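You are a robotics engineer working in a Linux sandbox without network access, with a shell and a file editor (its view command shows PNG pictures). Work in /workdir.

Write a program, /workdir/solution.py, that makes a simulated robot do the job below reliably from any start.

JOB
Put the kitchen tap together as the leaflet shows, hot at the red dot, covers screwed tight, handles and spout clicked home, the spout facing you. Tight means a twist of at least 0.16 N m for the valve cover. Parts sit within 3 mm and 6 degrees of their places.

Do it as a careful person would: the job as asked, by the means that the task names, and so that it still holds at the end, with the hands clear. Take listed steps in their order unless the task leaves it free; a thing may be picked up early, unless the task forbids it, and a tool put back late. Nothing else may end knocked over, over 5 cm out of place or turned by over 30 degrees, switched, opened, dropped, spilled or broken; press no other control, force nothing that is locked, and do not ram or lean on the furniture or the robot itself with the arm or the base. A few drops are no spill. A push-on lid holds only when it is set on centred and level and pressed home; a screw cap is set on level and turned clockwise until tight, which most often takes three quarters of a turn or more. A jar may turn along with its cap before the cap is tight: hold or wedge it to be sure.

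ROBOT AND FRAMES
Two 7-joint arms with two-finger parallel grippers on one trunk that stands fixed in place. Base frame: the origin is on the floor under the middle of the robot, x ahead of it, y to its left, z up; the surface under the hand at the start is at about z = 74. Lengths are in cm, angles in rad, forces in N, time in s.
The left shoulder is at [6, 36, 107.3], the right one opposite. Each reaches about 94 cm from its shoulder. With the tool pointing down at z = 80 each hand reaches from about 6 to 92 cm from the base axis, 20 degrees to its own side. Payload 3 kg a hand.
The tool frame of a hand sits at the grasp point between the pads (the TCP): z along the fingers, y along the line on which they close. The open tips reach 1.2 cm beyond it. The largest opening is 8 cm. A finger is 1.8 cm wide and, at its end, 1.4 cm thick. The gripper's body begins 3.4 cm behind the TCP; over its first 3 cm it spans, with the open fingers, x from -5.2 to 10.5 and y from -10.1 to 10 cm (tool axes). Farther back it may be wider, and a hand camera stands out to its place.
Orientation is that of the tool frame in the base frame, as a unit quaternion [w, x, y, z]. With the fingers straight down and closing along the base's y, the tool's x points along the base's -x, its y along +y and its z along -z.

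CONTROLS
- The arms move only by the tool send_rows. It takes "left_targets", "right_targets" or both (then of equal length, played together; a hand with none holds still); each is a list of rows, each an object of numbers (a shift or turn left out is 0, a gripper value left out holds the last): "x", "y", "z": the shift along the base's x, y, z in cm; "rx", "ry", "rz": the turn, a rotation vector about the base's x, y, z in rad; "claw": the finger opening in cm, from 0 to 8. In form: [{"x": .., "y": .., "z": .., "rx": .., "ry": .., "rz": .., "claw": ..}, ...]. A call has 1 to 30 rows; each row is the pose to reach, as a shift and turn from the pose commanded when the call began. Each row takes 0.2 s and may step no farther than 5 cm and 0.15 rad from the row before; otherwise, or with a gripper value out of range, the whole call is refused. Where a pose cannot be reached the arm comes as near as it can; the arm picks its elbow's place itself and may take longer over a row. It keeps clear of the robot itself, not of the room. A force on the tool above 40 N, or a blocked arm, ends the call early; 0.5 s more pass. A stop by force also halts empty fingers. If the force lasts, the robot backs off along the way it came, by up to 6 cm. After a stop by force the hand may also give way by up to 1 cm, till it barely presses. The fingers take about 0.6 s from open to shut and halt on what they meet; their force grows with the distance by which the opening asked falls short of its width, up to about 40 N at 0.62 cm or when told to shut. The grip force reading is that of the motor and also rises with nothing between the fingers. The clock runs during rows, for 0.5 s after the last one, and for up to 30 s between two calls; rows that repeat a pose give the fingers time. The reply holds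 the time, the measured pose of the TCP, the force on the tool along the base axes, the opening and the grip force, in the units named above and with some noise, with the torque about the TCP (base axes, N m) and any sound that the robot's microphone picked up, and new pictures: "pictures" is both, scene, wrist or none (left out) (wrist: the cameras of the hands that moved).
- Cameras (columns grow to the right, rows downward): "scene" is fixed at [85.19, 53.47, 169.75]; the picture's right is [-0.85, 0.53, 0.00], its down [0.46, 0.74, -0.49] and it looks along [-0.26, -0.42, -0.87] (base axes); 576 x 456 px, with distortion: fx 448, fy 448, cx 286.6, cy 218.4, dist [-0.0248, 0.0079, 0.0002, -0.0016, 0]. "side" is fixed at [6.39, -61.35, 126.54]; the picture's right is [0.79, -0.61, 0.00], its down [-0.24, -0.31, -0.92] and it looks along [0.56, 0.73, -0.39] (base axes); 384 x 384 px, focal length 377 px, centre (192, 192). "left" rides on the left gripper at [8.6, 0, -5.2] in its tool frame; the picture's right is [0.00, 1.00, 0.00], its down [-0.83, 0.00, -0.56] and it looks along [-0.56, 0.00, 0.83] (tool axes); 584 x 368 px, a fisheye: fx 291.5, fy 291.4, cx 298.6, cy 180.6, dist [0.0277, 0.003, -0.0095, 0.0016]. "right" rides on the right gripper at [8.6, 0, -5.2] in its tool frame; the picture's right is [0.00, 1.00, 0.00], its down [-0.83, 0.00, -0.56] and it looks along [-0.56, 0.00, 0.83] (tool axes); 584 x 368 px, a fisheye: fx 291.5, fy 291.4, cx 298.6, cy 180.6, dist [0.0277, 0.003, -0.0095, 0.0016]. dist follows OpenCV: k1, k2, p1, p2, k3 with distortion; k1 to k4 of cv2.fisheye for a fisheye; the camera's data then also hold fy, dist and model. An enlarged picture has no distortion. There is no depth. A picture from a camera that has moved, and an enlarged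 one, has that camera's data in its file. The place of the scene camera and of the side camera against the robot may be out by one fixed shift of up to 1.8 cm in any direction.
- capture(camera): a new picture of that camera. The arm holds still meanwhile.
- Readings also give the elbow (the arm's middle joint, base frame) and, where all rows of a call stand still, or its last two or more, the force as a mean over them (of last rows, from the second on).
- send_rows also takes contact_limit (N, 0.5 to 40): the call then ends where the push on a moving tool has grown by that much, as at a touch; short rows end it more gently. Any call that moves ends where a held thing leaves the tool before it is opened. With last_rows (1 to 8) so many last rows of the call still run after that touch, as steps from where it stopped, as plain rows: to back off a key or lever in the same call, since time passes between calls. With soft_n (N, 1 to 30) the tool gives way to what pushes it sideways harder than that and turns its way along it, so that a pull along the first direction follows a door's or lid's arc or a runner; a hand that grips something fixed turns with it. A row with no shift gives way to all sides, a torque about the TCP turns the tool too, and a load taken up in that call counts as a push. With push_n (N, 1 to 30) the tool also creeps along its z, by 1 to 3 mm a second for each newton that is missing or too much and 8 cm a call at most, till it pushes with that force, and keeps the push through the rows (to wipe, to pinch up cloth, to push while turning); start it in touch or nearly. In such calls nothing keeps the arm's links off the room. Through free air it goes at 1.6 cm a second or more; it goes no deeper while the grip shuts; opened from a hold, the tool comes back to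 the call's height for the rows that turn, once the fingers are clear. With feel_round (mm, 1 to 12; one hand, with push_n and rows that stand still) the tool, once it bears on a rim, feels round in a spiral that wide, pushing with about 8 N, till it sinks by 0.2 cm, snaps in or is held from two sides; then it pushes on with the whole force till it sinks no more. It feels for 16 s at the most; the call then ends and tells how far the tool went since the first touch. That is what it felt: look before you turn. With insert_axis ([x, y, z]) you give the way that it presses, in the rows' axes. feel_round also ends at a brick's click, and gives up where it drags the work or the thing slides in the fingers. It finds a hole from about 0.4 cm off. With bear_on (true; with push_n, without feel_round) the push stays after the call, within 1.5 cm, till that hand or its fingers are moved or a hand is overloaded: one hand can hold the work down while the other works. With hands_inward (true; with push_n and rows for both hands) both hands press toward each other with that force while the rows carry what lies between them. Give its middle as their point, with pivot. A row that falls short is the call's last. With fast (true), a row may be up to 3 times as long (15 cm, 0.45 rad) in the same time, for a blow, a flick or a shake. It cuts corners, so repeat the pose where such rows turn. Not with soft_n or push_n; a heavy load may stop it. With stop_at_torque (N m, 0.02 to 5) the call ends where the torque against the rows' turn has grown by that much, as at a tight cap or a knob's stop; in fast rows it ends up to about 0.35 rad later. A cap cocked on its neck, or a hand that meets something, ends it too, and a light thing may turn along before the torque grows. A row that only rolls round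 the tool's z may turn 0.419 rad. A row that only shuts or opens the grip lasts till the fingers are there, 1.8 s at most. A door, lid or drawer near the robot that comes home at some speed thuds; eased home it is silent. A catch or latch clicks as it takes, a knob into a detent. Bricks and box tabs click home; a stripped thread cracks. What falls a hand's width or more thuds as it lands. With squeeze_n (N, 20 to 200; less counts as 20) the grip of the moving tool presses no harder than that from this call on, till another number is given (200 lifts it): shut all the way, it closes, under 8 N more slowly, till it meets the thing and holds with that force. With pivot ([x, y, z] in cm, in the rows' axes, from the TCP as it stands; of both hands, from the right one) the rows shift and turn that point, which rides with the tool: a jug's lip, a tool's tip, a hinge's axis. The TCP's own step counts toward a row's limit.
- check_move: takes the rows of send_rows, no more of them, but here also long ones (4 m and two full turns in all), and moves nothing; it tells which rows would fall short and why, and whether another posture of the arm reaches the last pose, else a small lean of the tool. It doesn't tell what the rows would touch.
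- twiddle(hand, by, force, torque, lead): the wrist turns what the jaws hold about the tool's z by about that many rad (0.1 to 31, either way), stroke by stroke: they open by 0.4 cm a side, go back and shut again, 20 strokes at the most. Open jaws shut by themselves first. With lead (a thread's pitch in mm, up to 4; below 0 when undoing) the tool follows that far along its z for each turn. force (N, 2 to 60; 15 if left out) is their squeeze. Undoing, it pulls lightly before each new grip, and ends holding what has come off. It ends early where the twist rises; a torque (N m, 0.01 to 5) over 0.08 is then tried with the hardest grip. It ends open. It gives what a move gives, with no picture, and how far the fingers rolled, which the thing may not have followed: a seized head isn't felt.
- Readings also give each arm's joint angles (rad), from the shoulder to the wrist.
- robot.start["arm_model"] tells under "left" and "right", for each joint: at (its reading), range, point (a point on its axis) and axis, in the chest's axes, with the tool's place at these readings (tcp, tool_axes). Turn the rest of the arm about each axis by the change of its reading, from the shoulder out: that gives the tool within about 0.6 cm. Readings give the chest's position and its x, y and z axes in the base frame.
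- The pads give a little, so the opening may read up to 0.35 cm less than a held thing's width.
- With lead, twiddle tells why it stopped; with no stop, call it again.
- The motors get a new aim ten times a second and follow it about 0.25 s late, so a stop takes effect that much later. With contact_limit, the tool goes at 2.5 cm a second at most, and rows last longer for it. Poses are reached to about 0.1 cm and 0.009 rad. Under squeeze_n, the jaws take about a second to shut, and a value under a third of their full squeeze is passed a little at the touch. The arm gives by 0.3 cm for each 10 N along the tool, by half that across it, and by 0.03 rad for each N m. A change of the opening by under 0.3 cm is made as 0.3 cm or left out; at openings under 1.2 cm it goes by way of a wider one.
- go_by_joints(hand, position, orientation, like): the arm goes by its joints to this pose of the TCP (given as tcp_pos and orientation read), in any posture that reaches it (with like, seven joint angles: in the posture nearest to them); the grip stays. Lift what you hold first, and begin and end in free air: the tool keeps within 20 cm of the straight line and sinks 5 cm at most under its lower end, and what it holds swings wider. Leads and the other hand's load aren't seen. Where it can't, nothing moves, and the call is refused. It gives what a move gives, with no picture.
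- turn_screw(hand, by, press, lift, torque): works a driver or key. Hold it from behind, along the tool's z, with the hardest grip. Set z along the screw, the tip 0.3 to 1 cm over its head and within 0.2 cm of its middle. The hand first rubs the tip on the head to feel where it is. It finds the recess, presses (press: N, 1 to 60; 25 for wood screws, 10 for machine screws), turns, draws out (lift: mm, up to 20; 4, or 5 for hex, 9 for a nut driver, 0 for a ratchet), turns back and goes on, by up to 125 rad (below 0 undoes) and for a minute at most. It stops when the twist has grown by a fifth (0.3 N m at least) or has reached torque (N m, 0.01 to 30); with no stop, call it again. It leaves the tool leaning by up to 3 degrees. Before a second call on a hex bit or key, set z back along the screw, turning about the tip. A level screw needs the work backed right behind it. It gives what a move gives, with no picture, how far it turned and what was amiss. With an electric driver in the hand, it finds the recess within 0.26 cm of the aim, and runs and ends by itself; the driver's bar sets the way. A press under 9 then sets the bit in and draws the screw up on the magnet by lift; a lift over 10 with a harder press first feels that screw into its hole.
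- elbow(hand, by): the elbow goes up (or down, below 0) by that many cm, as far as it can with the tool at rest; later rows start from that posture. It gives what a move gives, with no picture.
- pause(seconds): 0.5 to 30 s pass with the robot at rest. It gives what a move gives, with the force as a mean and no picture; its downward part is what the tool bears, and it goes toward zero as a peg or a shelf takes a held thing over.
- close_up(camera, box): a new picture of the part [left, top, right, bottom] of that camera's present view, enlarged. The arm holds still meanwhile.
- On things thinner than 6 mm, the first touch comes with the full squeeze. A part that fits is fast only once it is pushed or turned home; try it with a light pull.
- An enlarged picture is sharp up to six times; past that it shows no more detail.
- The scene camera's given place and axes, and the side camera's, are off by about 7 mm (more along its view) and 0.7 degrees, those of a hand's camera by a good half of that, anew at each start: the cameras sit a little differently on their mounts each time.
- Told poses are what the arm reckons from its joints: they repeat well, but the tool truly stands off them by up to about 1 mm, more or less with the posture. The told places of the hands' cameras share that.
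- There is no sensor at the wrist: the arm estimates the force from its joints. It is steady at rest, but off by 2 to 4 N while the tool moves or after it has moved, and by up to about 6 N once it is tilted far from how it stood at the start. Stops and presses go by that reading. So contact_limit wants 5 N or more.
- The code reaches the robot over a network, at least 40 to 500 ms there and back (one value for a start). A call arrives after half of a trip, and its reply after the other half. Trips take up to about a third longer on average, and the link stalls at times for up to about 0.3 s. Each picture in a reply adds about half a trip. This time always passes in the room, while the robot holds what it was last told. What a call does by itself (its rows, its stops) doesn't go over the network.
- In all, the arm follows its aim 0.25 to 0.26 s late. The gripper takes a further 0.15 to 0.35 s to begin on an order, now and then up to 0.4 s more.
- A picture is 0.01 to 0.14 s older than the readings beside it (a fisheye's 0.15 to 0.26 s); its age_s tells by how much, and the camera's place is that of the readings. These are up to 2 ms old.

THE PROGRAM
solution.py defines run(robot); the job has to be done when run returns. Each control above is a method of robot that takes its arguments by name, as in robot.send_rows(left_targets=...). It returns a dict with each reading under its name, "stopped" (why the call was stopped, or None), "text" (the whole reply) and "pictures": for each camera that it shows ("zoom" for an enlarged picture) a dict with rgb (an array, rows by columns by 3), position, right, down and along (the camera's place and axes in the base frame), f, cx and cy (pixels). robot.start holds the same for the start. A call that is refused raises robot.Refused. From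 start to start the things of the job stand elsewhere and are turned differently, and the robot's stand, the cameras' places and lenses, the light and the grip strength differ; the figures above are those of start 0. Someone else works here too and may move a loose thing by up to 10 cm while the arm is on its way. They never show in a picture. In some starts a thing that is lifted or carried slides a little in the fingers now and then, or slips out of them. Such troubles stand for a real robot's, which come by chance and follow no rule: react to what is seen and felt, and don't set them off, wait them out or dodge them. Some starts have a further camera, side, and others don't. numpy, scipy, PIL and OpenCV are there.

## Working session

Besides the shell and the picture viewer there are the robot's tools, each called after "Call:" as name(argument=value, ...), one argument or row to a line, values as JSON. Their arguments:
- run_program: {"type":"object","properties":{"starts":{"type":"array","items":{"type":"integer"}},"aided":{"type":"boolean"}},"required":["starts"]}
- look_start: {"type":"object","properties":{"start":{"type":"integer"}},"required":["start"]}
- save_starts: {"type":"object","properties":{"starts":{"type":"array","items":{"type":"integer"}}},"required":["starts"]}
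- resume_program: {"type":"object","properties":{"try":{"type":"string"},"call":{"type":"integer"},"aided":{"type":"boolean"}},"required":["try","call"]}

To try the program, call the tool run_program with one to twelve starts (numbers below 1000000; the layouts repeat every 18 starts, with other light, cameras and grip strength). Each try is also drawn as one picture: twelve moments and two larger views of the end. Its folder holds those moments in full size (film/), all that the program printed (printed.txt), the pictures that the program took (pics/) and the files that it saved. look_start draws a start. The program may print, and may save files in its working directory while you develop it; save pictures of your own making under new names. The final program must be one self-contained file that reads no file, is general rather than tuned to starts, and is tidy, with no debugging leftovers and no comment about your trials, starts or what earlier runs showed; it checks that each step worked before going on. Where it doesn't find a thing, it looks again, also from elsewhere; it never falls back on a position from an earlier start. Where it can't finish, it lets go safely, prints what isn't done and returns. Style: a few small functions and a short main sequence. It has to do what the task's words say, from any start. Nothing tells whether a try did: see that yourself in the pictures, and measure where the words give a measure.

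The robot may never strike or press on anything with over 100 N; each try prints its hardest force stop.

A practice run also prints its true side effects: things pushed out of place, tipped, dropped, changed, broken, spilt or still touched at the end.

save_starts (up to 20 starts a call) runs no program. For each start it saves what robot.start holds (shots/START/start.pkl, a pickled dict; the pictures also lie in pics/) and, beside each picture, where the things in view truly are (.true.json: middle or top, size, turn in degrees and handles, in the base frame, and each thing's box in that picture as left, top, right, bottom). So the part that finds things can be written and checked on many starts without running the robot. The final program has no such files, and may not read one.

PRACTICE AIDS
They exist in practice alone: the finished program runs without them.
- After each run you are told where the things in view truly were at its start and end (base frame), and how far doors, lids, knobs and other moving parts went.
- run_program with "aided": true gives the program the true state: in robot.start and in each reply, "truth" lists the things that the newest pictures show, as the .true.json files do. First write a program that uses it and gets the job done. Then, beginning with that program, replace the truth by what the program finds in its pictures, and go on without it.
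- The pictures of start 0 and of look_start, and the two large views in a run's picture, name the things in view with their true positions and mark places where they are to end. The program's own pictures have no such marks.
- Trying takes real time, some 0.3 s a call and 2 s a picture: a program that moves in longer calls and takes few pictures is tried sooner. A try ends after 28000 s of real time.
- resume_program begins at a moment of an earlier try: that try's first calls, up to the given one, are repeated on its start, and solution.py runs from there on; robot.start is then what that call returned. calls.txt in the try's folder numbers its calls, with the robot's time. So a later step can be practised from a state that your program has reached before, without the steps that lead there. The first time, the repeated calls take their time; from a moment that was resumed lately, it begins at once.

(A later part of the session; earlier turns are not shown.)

```bash
cd /workdir/dev; wc -l src/*.py; cat src/10_geometry.py src/20_parts.py
```

```text
  187 src/10_geometry.py
  118 src/20_parts.py
  227 src/30_vision.py
  158 src/40_arm.py
  229 src/50_bench.py
  147 src/60_plan.py
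  333 src/70_steps.py
 1399 total
"""Assemble the kitchen tap: valves, covers, handles, bush and spout, in the leaflet's order.

Lengths are in cm. A pose is a 4 x 4 matrix. A part's frame has its origin at the foot and z along its axis;
the tap's frame lies on the table under the middle socket, with x pointing away from the robot.
"""
from copy import copy
from dataclasses import dataclass
from functools import cached_property
from itertools import product

import cv2
import numpy as np
from scipy.optimize import least_squares
from scipy.spatial.transform import Rotation

TABLE = 74.0
X, Y, Z = np.eye(3)


class Trouble(Exception):
    """A step did not work, but may do so at another try."""


class Missing(Exception):
    """A thing that the job needs is nowhere to be seen."""


# ---------------------------------------------------------------- poses

def pose(at=(0, 0, 0), turn=(0, 0, 0)):
    T = np.eye(4)
    T[:3, :3], T[:3, 3] = cv2.Rodrigues(np.array(turn, float))[0], at
    return T


def spin(angle):
    return pose(turn=angle * Z)


def raised(T, height):
    return pose(height * Z) @ T


def apply(T, points):
    return np.asarray(points, float) @ T[:3, :3].T + T[:3, 3]


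def inv(T):
    return np.linalg.inv(T)


def rotvec(T):
    return Rotation.from_matrix(T[:3, :3]).as_rotvec()


def norm(v):
    return np.linalg.norm(v, axis=-1)


def unit(v):
    return v / np.maximum(norm(v), 1e-9)[..., None]


def angle(u, v):
    return np.arccos(np.clip(u @ v, -1, 1))


def bearing(v):
    return np.arctan2(v[1], v[0])


def wrap(a):
    return (a + np.pi) % (2 * np.pi) - np.pi


def turns(n):
    return np.arange(n) * 2 * np.pi / n


def distance_to_segment(points, a, b):
    along = np.clip((points - a) @ (b - a) / ((b - a) @ (b - a)), 0, 1)
    return norm(points - a - np.outer(along, b - a))


# ---------------------------------------------------------------- shapes

@dataclass
class Rod:
    """A cylinder from a to b, wider at b by flare. rims names the ends that show; sides, whether its flanks do."""
    a: np.ndarray
    b: np.ndarray
    r: float
    bore: float = 0.0
    flare: float = 0.0
    rims: str = "ab"
    sides: bool = True

    @property
    def ends(self):
        return {"a": (self.a, self.r), "b": (self.b, self.r + self.flare)}

    def ring(self, centre, r, step=0.2):
        axis = unit(self.b - self.a)
        u = unit(np.cross(axis, X if abs(axis[0]) < 0.9 else Y))
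        t = turns(max(8, int(2 * np.pi * r / step)))[:, None]
        out = np.cos(t) * u + np.sin(t) * np.cross(axis, u)
        return centre + r * out, np.cross(axis, out)

    def surface(self):
        shares = np.linspace(0, 1, int(norm(self.b - self.a)) + 2)
        return np.vstack([self.ring(self.a + s * (self.b - self.a), self.r + s * self.flare, 0.7)[0] for s in shares])

    def hides(self, points, eye):
        """Which of the points lie in or behind this rod."""
        length = norm(self.b - self.a)
        axis, p, d = (self.b - self.a) / length, points - self.a, unit(eye - points)
        pz, dz = p @ axis, d @ axis + 1e-9
        p, d = p - np.outer(pz, axis), d - np.outer(dz, axis)
        dd = (d * d).sum(1) + 1e-9
        middle = -(p * d).sum(1) / dd
        core = self.r + min(self.flare, 0) - 0.03
        half = np.sqrt(np.maximum(middle ** 2 - ((p * p).sum(1) - core ** 2) / dd, 0))
        ends = np.sort([(0.02 - pz) / dz, (length - 0.02 - pz) / dz], axis=0)
        return np.maximum(np.maximum(middle - half, ends[0]), 0) < np.minimum(middle + half, ends[1])


def upright(r, z0, z1, x=0.0, y=0.0, **looks):
    return Rod(np.array([x, y, z0]), np.array([x, y, z1]), r, **looks)


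def line(a, b, step=0.2):
    """Points and tangents from a to b."""
    n = max(1, round(norm(b - a) / step))
    return a + np.outer((np.arange(n) + 0.5) / n, b - a), np.tile(unit(b - a), (n, 1))


def polygon(corners):
    corners = np.array(corners, float)
    return list(zip(corners, np.roll(corners, 1, axis=0)))


def rectangle(x, y, z=0.0):
    return polygon([(-x, -y, z), (x, -y, z), (x, y, z), (-x, y, z)])


def block(low, high, step=1.0):
    """Points on the faces of a box."""
    grid = np.array(list(product(*(np.linspace(a, b, int((b - a) / step) + 2) for a, b in zip(low, high)))))
    return grid[np.any((grid == low) | (grid == high), axis=1)]


class Shape:
    """A rigid thing made of rods and convex blocks, with further straight edges."""

    def __init__(self, rods=(), edges=(), blocks=()):
        self.rods = list(rods)
        self.pieces = [rod.surface() for rod in rods] + list(blocks)
        self.cloud = np.vstack(self.pieces)
        self.middle = (self.cloud.min(0) + self.cloud.max(0)) / 2
        self.radius = norm(self.cloud - self.middle).max()
        self.creases = [line(a, b) for a, b in edges]
        for rod in rods:
            for centre, radius in map(rod.ends.get, rod.rims):
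                self.creases += [rod.ring(centre, r) for r in (radius, rod.bore) if r]

    def behind(self, rods):
        """The same thing, partly hidden by further rods."""
        shape = copy(self)
        shape.rods = self.rods + rods
        return shape

    def outline(self, T, eye):
        """Points and tangents, in the thing's frame, of the edges that an eye sees with the thing at T."""
        eye, pieces = apply(inv(T), eye), list(self.creases)
        for rod in self.rods:
            axis = unit(rod.b - rod.a)
            across = np.cross(axis, eye - rod.a)
            ratio = rod.r / max(norm(across), 1e-6)
            if rod.sides and ratio < 0.3:
                side, near = unit(across), np.cross(unit(across), axis)
                for shift in (ratio * near + sign * np.sqrt(1 - ratio ** 2) * side for sign in (1, -1)):
                    pieces.append(line(*(centre + radius * shift for centre, radius in rod.ends.values())))
        points, tangents = (np.vstack(column) for column in zip(*pieces))
        seen = ~np.any([rod.hides(points, eye) for rod in self.rods], axis=0)
        return points[seen], tangents[seen]


# ---------------------------------------------------------------- the things on the table

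POST_Y, DOT_X, BOARD_TOP = 7.5, -4.1, 3.8
PLAIN = dict(rims="", sides=False)


def post(y):
    return [upright(1.9, 4.6, 9.8, y=y, rims="b", sides=False), upright(1.36, 9.8, 10.6, y=y, bore=1.03, rims="b")]


def tap_shape():
    rods = SOCKET.rods + [Rod(6.3 * Z - POST_Y * Y, 6.3 * Z + POST_Y * Y, 1.2, **PLAIN)]
    for y in (POST_Y, -POST_Y):
        dot = upright(0.7, BOARD_TOP - 0.1, BOARD_TOP, DOT_X, y, rims="b", sides=False)
        rods += post(y) + [dot, upright(2.6, BOARD_TOP, 4.6, y=y, **PLAIN)]
    return Shape(rods, rectangle(5.5, 13, BOARD_TOP), [block((-5.5, -13, 0), (5.5, 13, BOARD_TOP))])


def valve_shape(body):
    rods = [upright(1.1, 2.1, 3.0, **PLAIN), upright(0.95, 3.0, 3.13, rims="b", sides=False),
            upright(0.39, 3.13, 4.0, rims=""), *STEM.rods]
    lower, upper = ([apply(spin(a), [1.3, 0, z]) for a in turns(6)] for z in (2.1, 3.0))
    if body:
        rods += [upright(0.85, 0, 0.14, rims="a", sides=False), upright(0.98, 0.14, 2.1, rims="")]
    return Shape(rods, polygon(lower) + polygon(upper) + list(zip(lower, upper)))


def handle_shape():
    rods = [upright(1.1, 0, 1.7, bore=0.46, rims="a"), upright(1.1, 1.7, 2.84, rims="b", sides=False),
            upright(0.92, 2.84, 3.2, rims="a", sides=False)]
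    for out in (X, Y, -X, -Y):
        root, neck, knob, tip = (2.25 * Z + r * out for r in (1.1, 1.94, 2.49, 2.9))
        rods += [Rod(root, neck, 0.36, rims=""), Rod(neck, knob, 0.36, flare=0.16, rims=""),
                 Rod(knob, tip, 0.52, flare=-0.22, rims="b")]
    return Shape(rods)


def spout_shape():
    bend = [np.array([6 * np.cos(a) - 6, 0, 13 + 6 * np.sin(a)]) for a in np.linspace(0, np.pi, 11)]
    rods = SPIGOT.rods + [upright(1.1, 4, 13, rims=""), upright(1.1, 11.9, 13, x=-12, rims=""),
                          upright(1.25, 10.4, 11.9, x=-12)]
    return Shape(rods + [Rod(a, b, 1.1, rims="") for a, b in zip(bend, bend[1:])])


POST = Shape(post(0))
STEM = Shape([upright(0.39, 4.0, 5.86, rims=""), upright(0.39, 5.86, 6.1, flare=-0.13, rims="b")])
SOCKET = Shape([upright(2.0, 4.6, 9.8, bore=1.4, rims="b", sides=False)])
SPIGOT = Shape([upright(1.0, 0.25, 2.8, rims="a"), upright(0.8, 0, 0.25, rims="a", sides=False), upright(1.25, 2.8, 4)])
VALVE_HEAD = valve_shape(body=False)
FLANGE = Shape([upright(1.7, 2, 2.9, bore=1.06, rims="b")])
TAP = tap_shape()
RACK = Shape(blocks=[block((-7.6, -2.9, 0), (7.6, 2.9, 1.3))])
PAGE = pose((6.75, 0, 13.25), -1.1 * Y)
LEAFLET = Shape(blocks=[np.vstack([apply(PAGE, block((-14.9, -21, -0.1), (14.9, 21, 0), 1.4)),
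                                   block((18, -21, 0), (19.3, 21, 10), 3)])])


@dataclass(eq=False)
class Kind:
    """A kind of part, how it is held, and how it sits in the tap."""
    name: str
    shape: Shape
    alike: int            # in how many turns about its axis it looks the same
    grip: float           # height over its foot at which the pads bear on it
    lead: float           # how far that place lies ahead of the tool's centre
    width: float          # opening of the jaws on it
    seat: float           # height of its foot over the table when it is home
    depth: float          # how far it sinks from the first possible touch until it is home
    rests: tuple          # tilts and rolls in which it may rest on the table
    jaws: float = 0.0     # direction in which the jaws close on it
    marks: tuple = ()     # radii and heights of rings on which it is red or blue
    clicks: bool = False  # whether it clicks home, turned a set way
    clarity: float = 0.9  # how much of its outline shows in a picture

    def on_table(self, tilt, roll):
        """Poses in which it touches the table with a tilt and a roll, turned every way."""
        T = pose(turn=tilt * X) @ spin(roll)
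        T = raised(T, TABLE - apply(T, self.shape.cloud)[:, 2].min())
        return [spin(a) @ T for a in turns(24)[:24 // self.alike if np.sin(tilt) < 0.1 else 24]]


STANDING, HEAD_DOWN = (0, 0), (np.pi, 0)
VALVE = Kind("valve", valve_shape(body=True), alike=6, grip=2.6, lead=0.9, width=2.2, seat=8.47, depth=2.13,
             rests=(STANDING, (1.49, np.pi / 6)), marks=((0.7, 3.13), (0.99, 1.0)))
COVER = Kind("cover", Shape([upright(1.9, 0, 1.3, bore=1.45, rims="a"), upright(1.9, 1.3, 2.6, bore=0.51, rims="b")]),
             alike=24, grip=1.7, lead=0.3, width=3.75, seat=9.8, depth=4.3, rests=(STANDING, (np.pi / 2, 0), HEAD_DOWN))
HANDLE = Kind("handle", handle_shape(), alike=4, grip=2.25, lead=0.15, width=2.7, seat=13.0, depth=1.5, clicks=True,
              rests=(STANDING, (1.065, np.pi / 4), HEAD_DOWN), jaws=np.pi / 4, marks=((0.6, 3.2),), clarity=0.6)
BUSH = Kind("bush", Shape([upright(1.35, 0, 2, bore=1.06, rims="a"), upright(1.7, 2, 2.9, bore=1.06)]), alike=24,
            grip=2.45, lead=0.65, width=3.3, seat=7.8, depth=2.0, rests=(STANDING, (1.4, 0), HEAD_DOWN))
SPOUT = Kind("spout", spout_shape(), alike=1, grip=12.4, lead=0.0, width=2.2, seat=7.82, depth=2.8, clicks=True,
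             rests=((np.pi / 2, 0), (np.pi / 2, np.pi)), clarity=0.5)
KINDS = (VALVE, COVER, HANDLE, BUSH, SPOUT)


@dataclass(eq=False)
class Part:
    kind: Kind
    pose: np.ndarray
    colour: str = ""
    fast: bool = False

    @property
    def middle(self):
        return apply(self.pose, self.kind.shape.middle)

    @property
    def cloud(self):
        return apply(self.pose, self.kind.shape.cloud)

    @property
    def tilt(self):
        return angle(self.pose[:3, 2], Z)

    def overlaps(self, other):
        return norm(self.cloud[:, None] - other.cloud).min() < 0.6 and norm(self.cloud - other.middle).min() < 1.5
```

```bash
cd /workdir/dev; cat src/30_vision.py src/40_arm.py
```

```text
# ---------------------------------------------------------------- pictures

FINGER_ROW = 245  # below this row a hand's camera sees its own fingers


class Picture:
    """A picture with its lens and the camera's pose (x right, y down, z along)."""

    def __init__(self, data, mount=np.eye(4)):
        self.rgb, self.fisheye = data["rgb"], data.get("model") == "fisheye"
        self.focal = np.array([data["f"], data.get("fy", data["f"])])
        self.centre, self.dist = np.array([data["cx"], data["cy"]]), data.get("dist")
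        self.told = pose(data["position"])
        self.told[:3, :3] = np.column_stack([data["right"], data["down"], data["along"]])
        self.pose = self.told @ mount
        self.smooth = cv2.GaussianBlur(self.rgb.astype(np.float32), (0, 0), 1.0)
        self.fields = {}

    @property
    def eye(self):
        return self.pose[:3, 3]

    def bend(self, off_axis):
        return 1 + sum(k * off_axis ** (2 * i + 2) for i, k in enumerate(self.dist))

    def project(self, points):
        p = (points - self.eye) @ self.pose[:3, :3]
        if not self.fisheye:
            return self.centre + self.focal * p[..., :2] / np.maximum(p[..., 2:], 1.0)
        off_axis = np.minimum(np.arctan2(norm(p[..., :2]), p[..., 2]), 1.5)[..., None]
        return self.centre + self.focal * unit(p[..., :2]) * off_axis * self.bend(off_axis)

    def meet(self, pixel, point, normal=Z):
        """Where the ray through a pixel meets a plane."""
        q = (np.asarray(pixel, float) - self.centre) / self.focal
        if self.fisheye:
            off_axis = bent = norm(q)[..., None]
            for _ in range(6):
                off_axis = bent / self.bend(off_axis)
            q = unit(q) * np.tan(np.minimum(off_axis, 1.5))
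        ray = np.concatenate([q, np.ones_like(q[..., :1])], axis=-1) @ self.pose[:3, :3].T
        return self.eye + ray * ((point - self.eye) @ normal / (ray @ normal))[..., None]

    def scale(self, point):
        """Pixels per cm at a point."""
        return self.focal[0] / max(norm(point - self.eye) if self.fisheye else (point - self.eye) @ self.pose[:3, 2], 1)

    def shows(self, pixels, border=2):
        return np.all((pixels > border) & (pixels < np.array(self.rgb.shape[1::-1]) - border), axis=-1)

    def colours(self, pixels):
        pixels = pixels.reshape(-1, *pixels.shape[-2:]).astype(np.float32)
        return cv2.remap(self.smooth, pixels, None, cv2.INTER_LINEAR, borderMode=cv2.BORDER_REPLICATE)

    @cached_property
    def tint(self):
        """How blue rather than red each pixel is, whatever its brightness."""
        return np.log((self.smooth[..., 2] + 12) / (self.smooth[..., 0] + 12))

    def ground(self):
        """The point of the table's plane that each pixel looks at."""
        return self.meet(np.dstack(np.indices(self.tint.shape)[::-1]), TABLE * Z)

    def things(self, table_tint):
        """Mask of the pixels that differ from the bare table round them."""
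        bare = (np.abs(self.tint - table_tint) < 0.2).astype(np.float32)
        total, weight = (cv2.blur(cv2.blur(a, (41, 41)), (41, 41)) for a in (self.tint * bare, bare))
        return np.abs(self.tint - (total + 0.01 * table_tint) / (weight + 0.01)) > 0.14

    def mask(self, shape, T, margin=0.0):
        """Mask of the pixels that a thing covers, grown by a margin."""
        mask, width = np.zeros(self.tint.shape, np.uint8), round(2 * margin * self.scale(apply(T, shape.middle)))
        for piece in shape.pieces:
            hull = cv2.convexHull(np.round(self.project(apply(T, piece))).astype(np.int32))
            cv2.fillConvexPoly(mask, hull, 1)
            cv2.polylines(mask, [hull], True, 1, max(1, width))
        return mask > 0

    def trace(self, T, points, tangents):
        """Pixels and unit normals of an outline."""
        pixels = self.project(apply(T, points))
        along = unit(self.project(apply(T, points + 0.01 * tangents)) - pixels)
        return pixels, along[:, ::-1] * [1, -1]

    def edge_field(self, shrink):
        """Edge directions (doubled angles, of length about 1) in the picture shrunk by a factor."""
        if shrink not in self.fields:
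            small = cv2.GaussianBlur(self.rgb.astype(np.float32), (0, 0), 0.7 * shrink)[::shrink, ::shrink]
            gy, gx = np.gradient(small, axis=(0, 1))
            energy = (gx * gx + gy * gy).sum(2)
            doubled = np.dstack([(gx * gx - gy * gy).sum(2), 2 * (gx * gy).sum(2)])
            usual = 0.6 * energy + 0.4 * cv2.GaussianBlur(energy, (0, 0), 2.0) + 6 * np.median(energy) + 4
            self.fields[shrink] = np.pad(doubled / usual[..., None], ((1, 1), (1, 1), (0, 0)))
        return self.fields[shrink]

    def nearest_edges(self, pixels, normals, reach):
        """The clearest edge within reach pixels along each normal, and whether there is one."""
        steps = np.arange(-reach - 1, reach + 1.1, 0.5)
        profile = self.colours(pixels[:, None] + normals[:, None] * steps[:, None])
        slope, steps = norm(profile[:, 2:] - profile[:, :-2]), steps[1:-1]
        best = np.argmax((slope * (1 - 0.7 * (steps / (reach + 1)) ** 2))[:, 1:-1], axis=1) + 1
        before, peak, after = (slope[np.arange(len(best)), best + k] for k in (-1, 0, 1))
        between = np.clip(0.5 * (before - after) / np.minimum(before - 2 * peak + after, -1e-6), -1, 1)
        return pixels + normals * (steps[best] + 0.5 * between)[:, None], self.shows(pixels, reach) & (peak > 3)


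# ---------------------------------------------------------------- fitting shapes to pictures

def agreement(picture, shape, T, cell, reach=0.0):
    """How well a thing's outline lies on edges (up to about 1), at its best shift within reach, and that shift."""
    scale = picture.scale(apply(T, shape.middle))
    shrink = max(1, round(scale * cell))
    edges, steps = picture.edge_field(shrink), int(np.ceil(reach * scale / shrink))
    pixels, normals = picture.trace(T, *shape.outline(T, picture.eye))
    doubled = np.column_stack([normals[:, 0] ** 2 - normals[:, 1] ** 2, 2 * normals[:, 0] * normals[:, 1]])
    cells = np.round(pixels / shrink).astype(int)[:, :, None] + np.arange(-steps, steps + 1) + 1
    columns, rows = np.clip(cells[:, 0], 0, edges.shape[1] - 1), np.clip(cells[:, 1], 0, edges.shape[0] - 1)
    scores = np.einsum("nijk,nk->ij", edges[rows[:, :, None], columns[:, None, :]], doubled) / len(pixels)
    return scores.max(), (np.array(np.unravel_index(scores.argmax(), scores.shape))[::-1] - steps) * shrink


def search(picture, shape, guesses, reach, normal=Z, cell=0.08):
    """The guesses, each shifted by up to reach in a plane to where it suits the picture, best first."""
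    found = []
    for T in guesses:
        middle = apply(T, shape.middle)
        score, shift = agreement(picture, shape, T, cell, reach)
        found.append((score, pose(picture.meet(picture.project(middle) + shift, middle, normal) - middle) @ T))
    return [T for _, T in sorted(found, key=lambda item: -item[0])]


def refine(pictures, shape, T, spread, axes=np.eye(4), reaches=(0.16, 0.08, 0.04, 0.03)):
    """Score and pose near T at which the outline lies on edges. spread: three shifts and three turns along axes."""
    pivot = axes.copy()
    pivot[:3, 3] = apply(T, shape.middle)
    rest, spread, x = inv(pivot) @ T, np.array(spread, float), np.zeros(6)

    def moved(x):
        return pivot @ pose(*(x * spread).reshape(2, 3)) @ rest

    def misses(x):
        rows = np.concatenate([((picture.project(apply(moved(x), points)) - edges) * normals).sum(1)
                               for picture, points, edges, normals in targets])
        return np.r_[np.sign(rows) * np.sqrt(np.log1p(rows ** 2)), x]

    for reach in reaches:
        targets = []
        for picture in pictures:
            points, tangents = shape.outline(T, picture.eye)
            pixels, normals = picture.trace(T, points, tangents)
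            width = max(2, round(reach * picture.scale(pivot[:3, 3])))
            edges, valid = picture.nearest_edges(pixels, normals, width)
            targets.append((picture, points[valid], edges[valid], normals[valid] / (0.3 * width)))
        x = least_squares(misses, x, max_nfev=8).x
        T = moved(x)
    return float(np.mean([agreement(picture, shape, T, 0.035)[0] for picture in pictures])), T


def place_outline(views, frame, size, poses):
    """Score and pose on the table at which a rectangle has things inside it and bare table round it."""
    def scores(poses, gap):
        inner, outer = (apply(frame, np.vstack([line(a, b, 2.5)[0] for a, b in rectangle(*(np.array(size) + g))]))
                        for g in (-gap, gap))
        total = 0
        for points, sign in ((inner, 1), (outer[outer[:, 2] < 8], -1)):
            points = np.einsum("pij,nj->pni", poses[:, :3, :3], points) + poses[:, None, :3, 3]
            seen = things = 0
            for picture, mask in views:
                pixels = picture.project(points)
                valid = picture.shows(pixels) & (pixels[..., 1] < FINGER_ROW)
                columns, rows = np.moveaxis(np.round(pixels).astype(int) * valid[..., None], -1, 0)
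                seen, things = seen + valid, things + mask[rows, columns] * valid
            total = total + sign * ((things + 0.05) / (seen + 0.1)).mean(1)
        return total

    best = poses[scores(poses, 1.6).argmax()]
    for step in (0.6, 0.2):
        poses = np.array([best @ pose((i * step, j * step, 0), 0.05 * k * step * Z)
                          for i, j, k in product(range(-4, 5), repeat=3)])
        best = poses[(scores(poses, 1.2) + scores(poses, 0.7) + scores(poses, 0.3)).argmax()]
    return scores(best[None], 1.6)[0], best


def overlap(picture, things, shape, T):
    """How well a thing at T accounts for the pixels that are not table (0 to 1)."""
    inside, near = picture.mask(shape, T, 0.1), picture.mask(shape, T, 0.9)
    covered = (things & inside).sum()
    return covered / max((things & near).sum(), 1) * min(1, covered / (0.45 * max(inside.sum(), 1)))


def colour_of(picture, kind, T):
    """Whether a part is hot (red) or cold (blue), if that shows."""
    if not kind.marks:
        return ""
    points = np.array([apply(spin(a), [r, 0, z]) for r, z in kind.marks for a in turns(24)])
    hidden = np.any([rod.hides(points, apply(inv(T), picture.eye)) for rod in kind.shape.rods], axis=0)
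    red, green, blue = picture.colours(picture.project(apply(T, points)))[0].T + 12
    hot, cold = (~hidden & (red > 1.6 * green)).sum(), (~hidden & (blue > 1.1 * red)).sum()
    return "" if max(hot, cold) < 6 else "hot" if hot > cold else "cold"


ON_TABLE = (0.3, 0.3, 0, 0, 0, 0.1)


def settle(picture, things, kind, T, reach):
    """Score (about 1 if it is there) and pose of a part that rests on the table within reach of T."""
    middle, cell = pose(apply(T, kind.shape.middle)), max(0.08, 0.02 * kind.shape.radius)
    guesses = [middle @ spin(a) @ inv(middle) @ T for a in np.linspace(-0.16, 0.16, 9)]
    T = search(picture, kind.shape, guesses, reach, cell=cell)[0]
    score, T = refine([picture], kind.shape, T, ON_TABLE, reaches=(2 * cell, cell, 0.04, 0.03))
    return score * overlap(picture, things, kind.shape, T) / kind.clarity, T


def recognise(picture, things, pixel, kinds, reach):
    """Score and part, of the given kinds, that suit the picture best near a pixel."""
    found = []
    for kind, rest in ((kind, rest) for kind in kinds for rest in kind.rests):
        guesses, coarse = [], max(0.12, 0.035 * kind.shape.radius)
        for T in kind.on_table(*rest):
            middle = apply(T, kind.shape.middle)
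            guesses.append(pose(picture.meet(pixel, middle) - middle) @ T)
        for T in search(picture, kind.shape, guesses, reach, cell=coarse)[:2]:
            score, T = settle(picture, things, kind, T, 3 * coarse)
            found.append((score, Part(kind, T, colour_of(picture, kind, T))))
    return max(found, key=lambda item: item[0])


# ---------------------------------------------------------------- the arms

DOWN = pose(turn=np.pi * Y)                                      # tool pointing down, camera toward the robot
CAMERA = pose((8.6, 0, -5.2), -0.5966 * Y) @ spin(np.pi / 2)     # a hand's camera in its tool frame
BODY = [(-2.2, -10.1, -6, 2.2, 10.1, -3.4), (-3.3, -10.1, -10, 3.3, 10.1, -6),
        (-5.3, -1.8, -8.5, 11, 1.8, -4.5), (-4.8, -4.8, -26, 4.8, 4.8, -10)]
REACH, WRIST_TURN = 71.9, 2.86


def finger_boxes(opening):
    near = opening / 2
    sizes = ((near + 1.5, -0.6, 1.25), (near + 2.7, -3.4, -0.6))
    return [(-0.9, y0, z0, 0.9, y1, z1) for far, z0, z1 in sizes for y0, y1 in ((near, far), (-far, -near))]


def distance_to_boxes(points, boxes):
    boxes = np.array(boxes)
    return norm(np.maximum(np.maximum(boxes[:, :3] - points[:, None], points[:, None] - boxes[:, 3:]), 0)).min(initial=9)


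def lowest(T, boxes):
    """Height over the table of the lowest corner of some boxes that ride with the tool."""
    return T[2, 3] - TABLE + (np.reshape(boxes, (-1, 2, 3)) * T[2, :3]).min(1).sum(1).min()


def viewpoint(point, distance, heading, slant):
    """Tool pose from which its camera looks at a point, slanting from straight down toward a heading."""
    return pose(point) @ spin(heading) @ pose(turn=(0.5966 - slant) * Y) @ DOWN @ pose(-apply(CAMERA, distance * Z))


def hover(T):
    """The pose, backed off from T, from which the hand's camera sees what lies at T."""
    return raised(T @ pose(-7 * Z), 2)


def rows_for(path, start):
    names = ("x", "y", "z", "rx", "ry", "rz")
    return [dict(zip(names, map(float, np.r_[T[:3, 3] - start[:3, 3], rotvec(T @ inv(start))]))) for T in path]


class Arm:
    """One arm with its gripper and camera. load is the part it holds, with its pose in the tool frame."""

    def __init__(self, robot, side):
        self.robot, self.side, self.sign = robot, side, 1 if side == "left" else -1
        self.shoulder = np.array([6, 36 * self.sign, 107.3])
        self.reply, self.lens = robot.start, robot.start["pictures"][side]
        self.mount, self.table_tint, self.load = np.eye(4), None, None
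        self.gape, self.clicks = 8.0, 0

    def reading(self, name):
        return self.reply[f"{self.side}_{name}"]

    @property
    def pose(self):
        return pose(self.reading("tcp_pos"), Rotation.from_quat(np.roll(self.reading("orientation"), -1)).as_rotvec())

    def heading(self, point):
        return bearing(point - self.shoulder)

    def wrist(self, T):
        behind, z = apply(T, -20.7 * Z), T[:3, 2]
        return behind + 8.8 * unit(np.cross(z, np.cross(self.shoulder - behind + 30 * Z, z)))

    def coordinates(self, T):
        """Position, tilt and turn of the tool; the turn is counted within the range of the last joint."""
        tilt = unit(np.cross(-Z, T[:3, 2])) * angle(-Z, T[:3, 2])
        middle = self.heading(apply(T, -20.7 * Z)) - 0.77 * self.sign
        return np.r_[T[:3, 3], tilt, middle + wrap(bearing((pose(turn=-tilt) @ T @ DOWN)[:, 0]) - middle)]

    def slack(self, T):
        """How far the arm is, at a pose, from full stretch (cm) and from the end of its last joint (rad)."""
        twist = self.coordinates(T)[6] - self.heading(apply(T, -20.7 * Z)) + 0.77 * self.sign
        return REACH - norm(self.wrist(T) - self.shoulder), WRIST_TURN - abs(twist)

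    def reaches(self, T):
        stretch, twist = self.slack(T)
        return stretch > 0.6 and twist > 0.15

    def clearance(self, T, cloud, opening, load=None):
        """Least distance from the hand, its wrist and its load to the obstacles; the fingers may near the table."""
        cloud, wrist = cloud[norm(cloud - apply(T, -8 * Z)) < 32], self.wrist(T)
        local = apply(inv(T), cloud)
        forearm = wrist + 16 * unit(self.shoulder + 30 * Z - wrist)
        gaps = [distance_to_boxes(local[norm(local) < 29], BODY), lowest(T, BODY), wrist[2] - TABLE - 7,
                distance_to_boxes(local[norm(local) < 12], finger_boxes(opening)),
                distance_to_segment(cloud, wrist, forearm).min(initial=20) - 7]
        if load:
            boxes = [np.r_[piece.min(0), piece.max(0)] for piece in load.kind.shape.pieces]
            local = apply(inv(load.pose), local)
            near = norm(local - load.kind.shape.middle) < load.kind.shape.radius + 4
            gaps += [distance_to_boxes(local[near], boxes), lowest(T @ load.pose, boxes)]
        return min(gaps)

    def route(self, stops, step=4.0, turn=0.13):
        """Poses in short steps through the stops, turning the way that the wrist can."""
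        path, stops = [], [self.coordinates(T) for T in stops]
        for a, b in zip(stops, stops[1:]):
            n = np.ceil(max(norm(b[:3] - a[:3]) / step, np.hypot(norm(b[3:6] - a[3:6]), b[6] - a[6]) / turn))
            path += [pose(c[:3], c[3:6]) @ spin(c[6]) @ DOWN for c in np.linspace(a, b, int(n) + 1)[1:]]
        return path

    def can_follow(self, stops):
        path = self.route([self.pose] + stops, step=30, turn=0.8)[:30]
        try:
            answer = self.robot.check_move(**{f"{self.side}_targets": rows_for(path, self.pose)})
        except self.robot.Refused:
            return True
        return f"{self.side} hand would fall short" not in answer

    def send(self, rows, **options):
        """Play rows; returns why the call was stopped, if it was."""
        self.reply = self.robot.send_rows(**{f"{self.side}_targets": rows}, **options)
        self.clicks += "snap" in self.reply["text"]
        if self.load and ("left the tool" in (self.reply["stopped"] or "") or self.reading("opening") < 0.4):
            name, self.load = self.load.kind.name, None
            raise Trouble(f"the {name} slipped out of the fingers")
        return self.reply["stopped"]

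    def follow(self, path, **options):
        for i in range(0, len(path), 20):
            stopped = self.send(rows_for(path[i:i + 20], self.pose), **options)
            if stopped:
                return stopped
        return None

    def move(self, *stops, step=4.0, **options):
        """Move through free air and come to rest."""
        stopped = self.follow(self.route([self.pose, *stops], step) + [stops[-1]] * 2, **options)
        if stopped or norm(self.pose[:3, 3] - stops[-1][:3, 3]) > 1:
            raise Trouble(f"the {self.side} arm did not get there ({stopped or 'out of reach'})")

    def back_off(self):
        """Draw the hand up and back, as far as it will go."""
        self.follow(self.route([self.pose, raised(self.pose, 3), hover(self.pose)], step=1.5))

    def open(self, gape):
        self.gape, self.load = gape, None
        self.send([{"claw": float(gape)}])

    def shut(self):
        self.send([{"claw": 0.0}])

    def capture(self):
        return Picture(self.robot.capture(camera=self.side)["pictures"][self.side], self.mount)

    def look(self, point, radius):
        """An enlarged picture of a ball round a point."""
        view = Picture(self.lens)
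        view.pose = self.pose @ CAMERA @ self.mount
        centre, half = view.project(point), max(radius * view.scale(point), 24)
        low, high = (np.clip(centre + d, 0, view.rgb.shape[1::-1]).astype(int) for d in (-half, half))
        if (high - low).min() < 12:
            raise Trouble(f"the {self.side} camera cannot see the place")
        reply = self.robot.close_up(camera=self.side, box=[*map(int, low), *map(int, high)])
        return Picture(reply["pictures"]["zoom"], self.mount)
```

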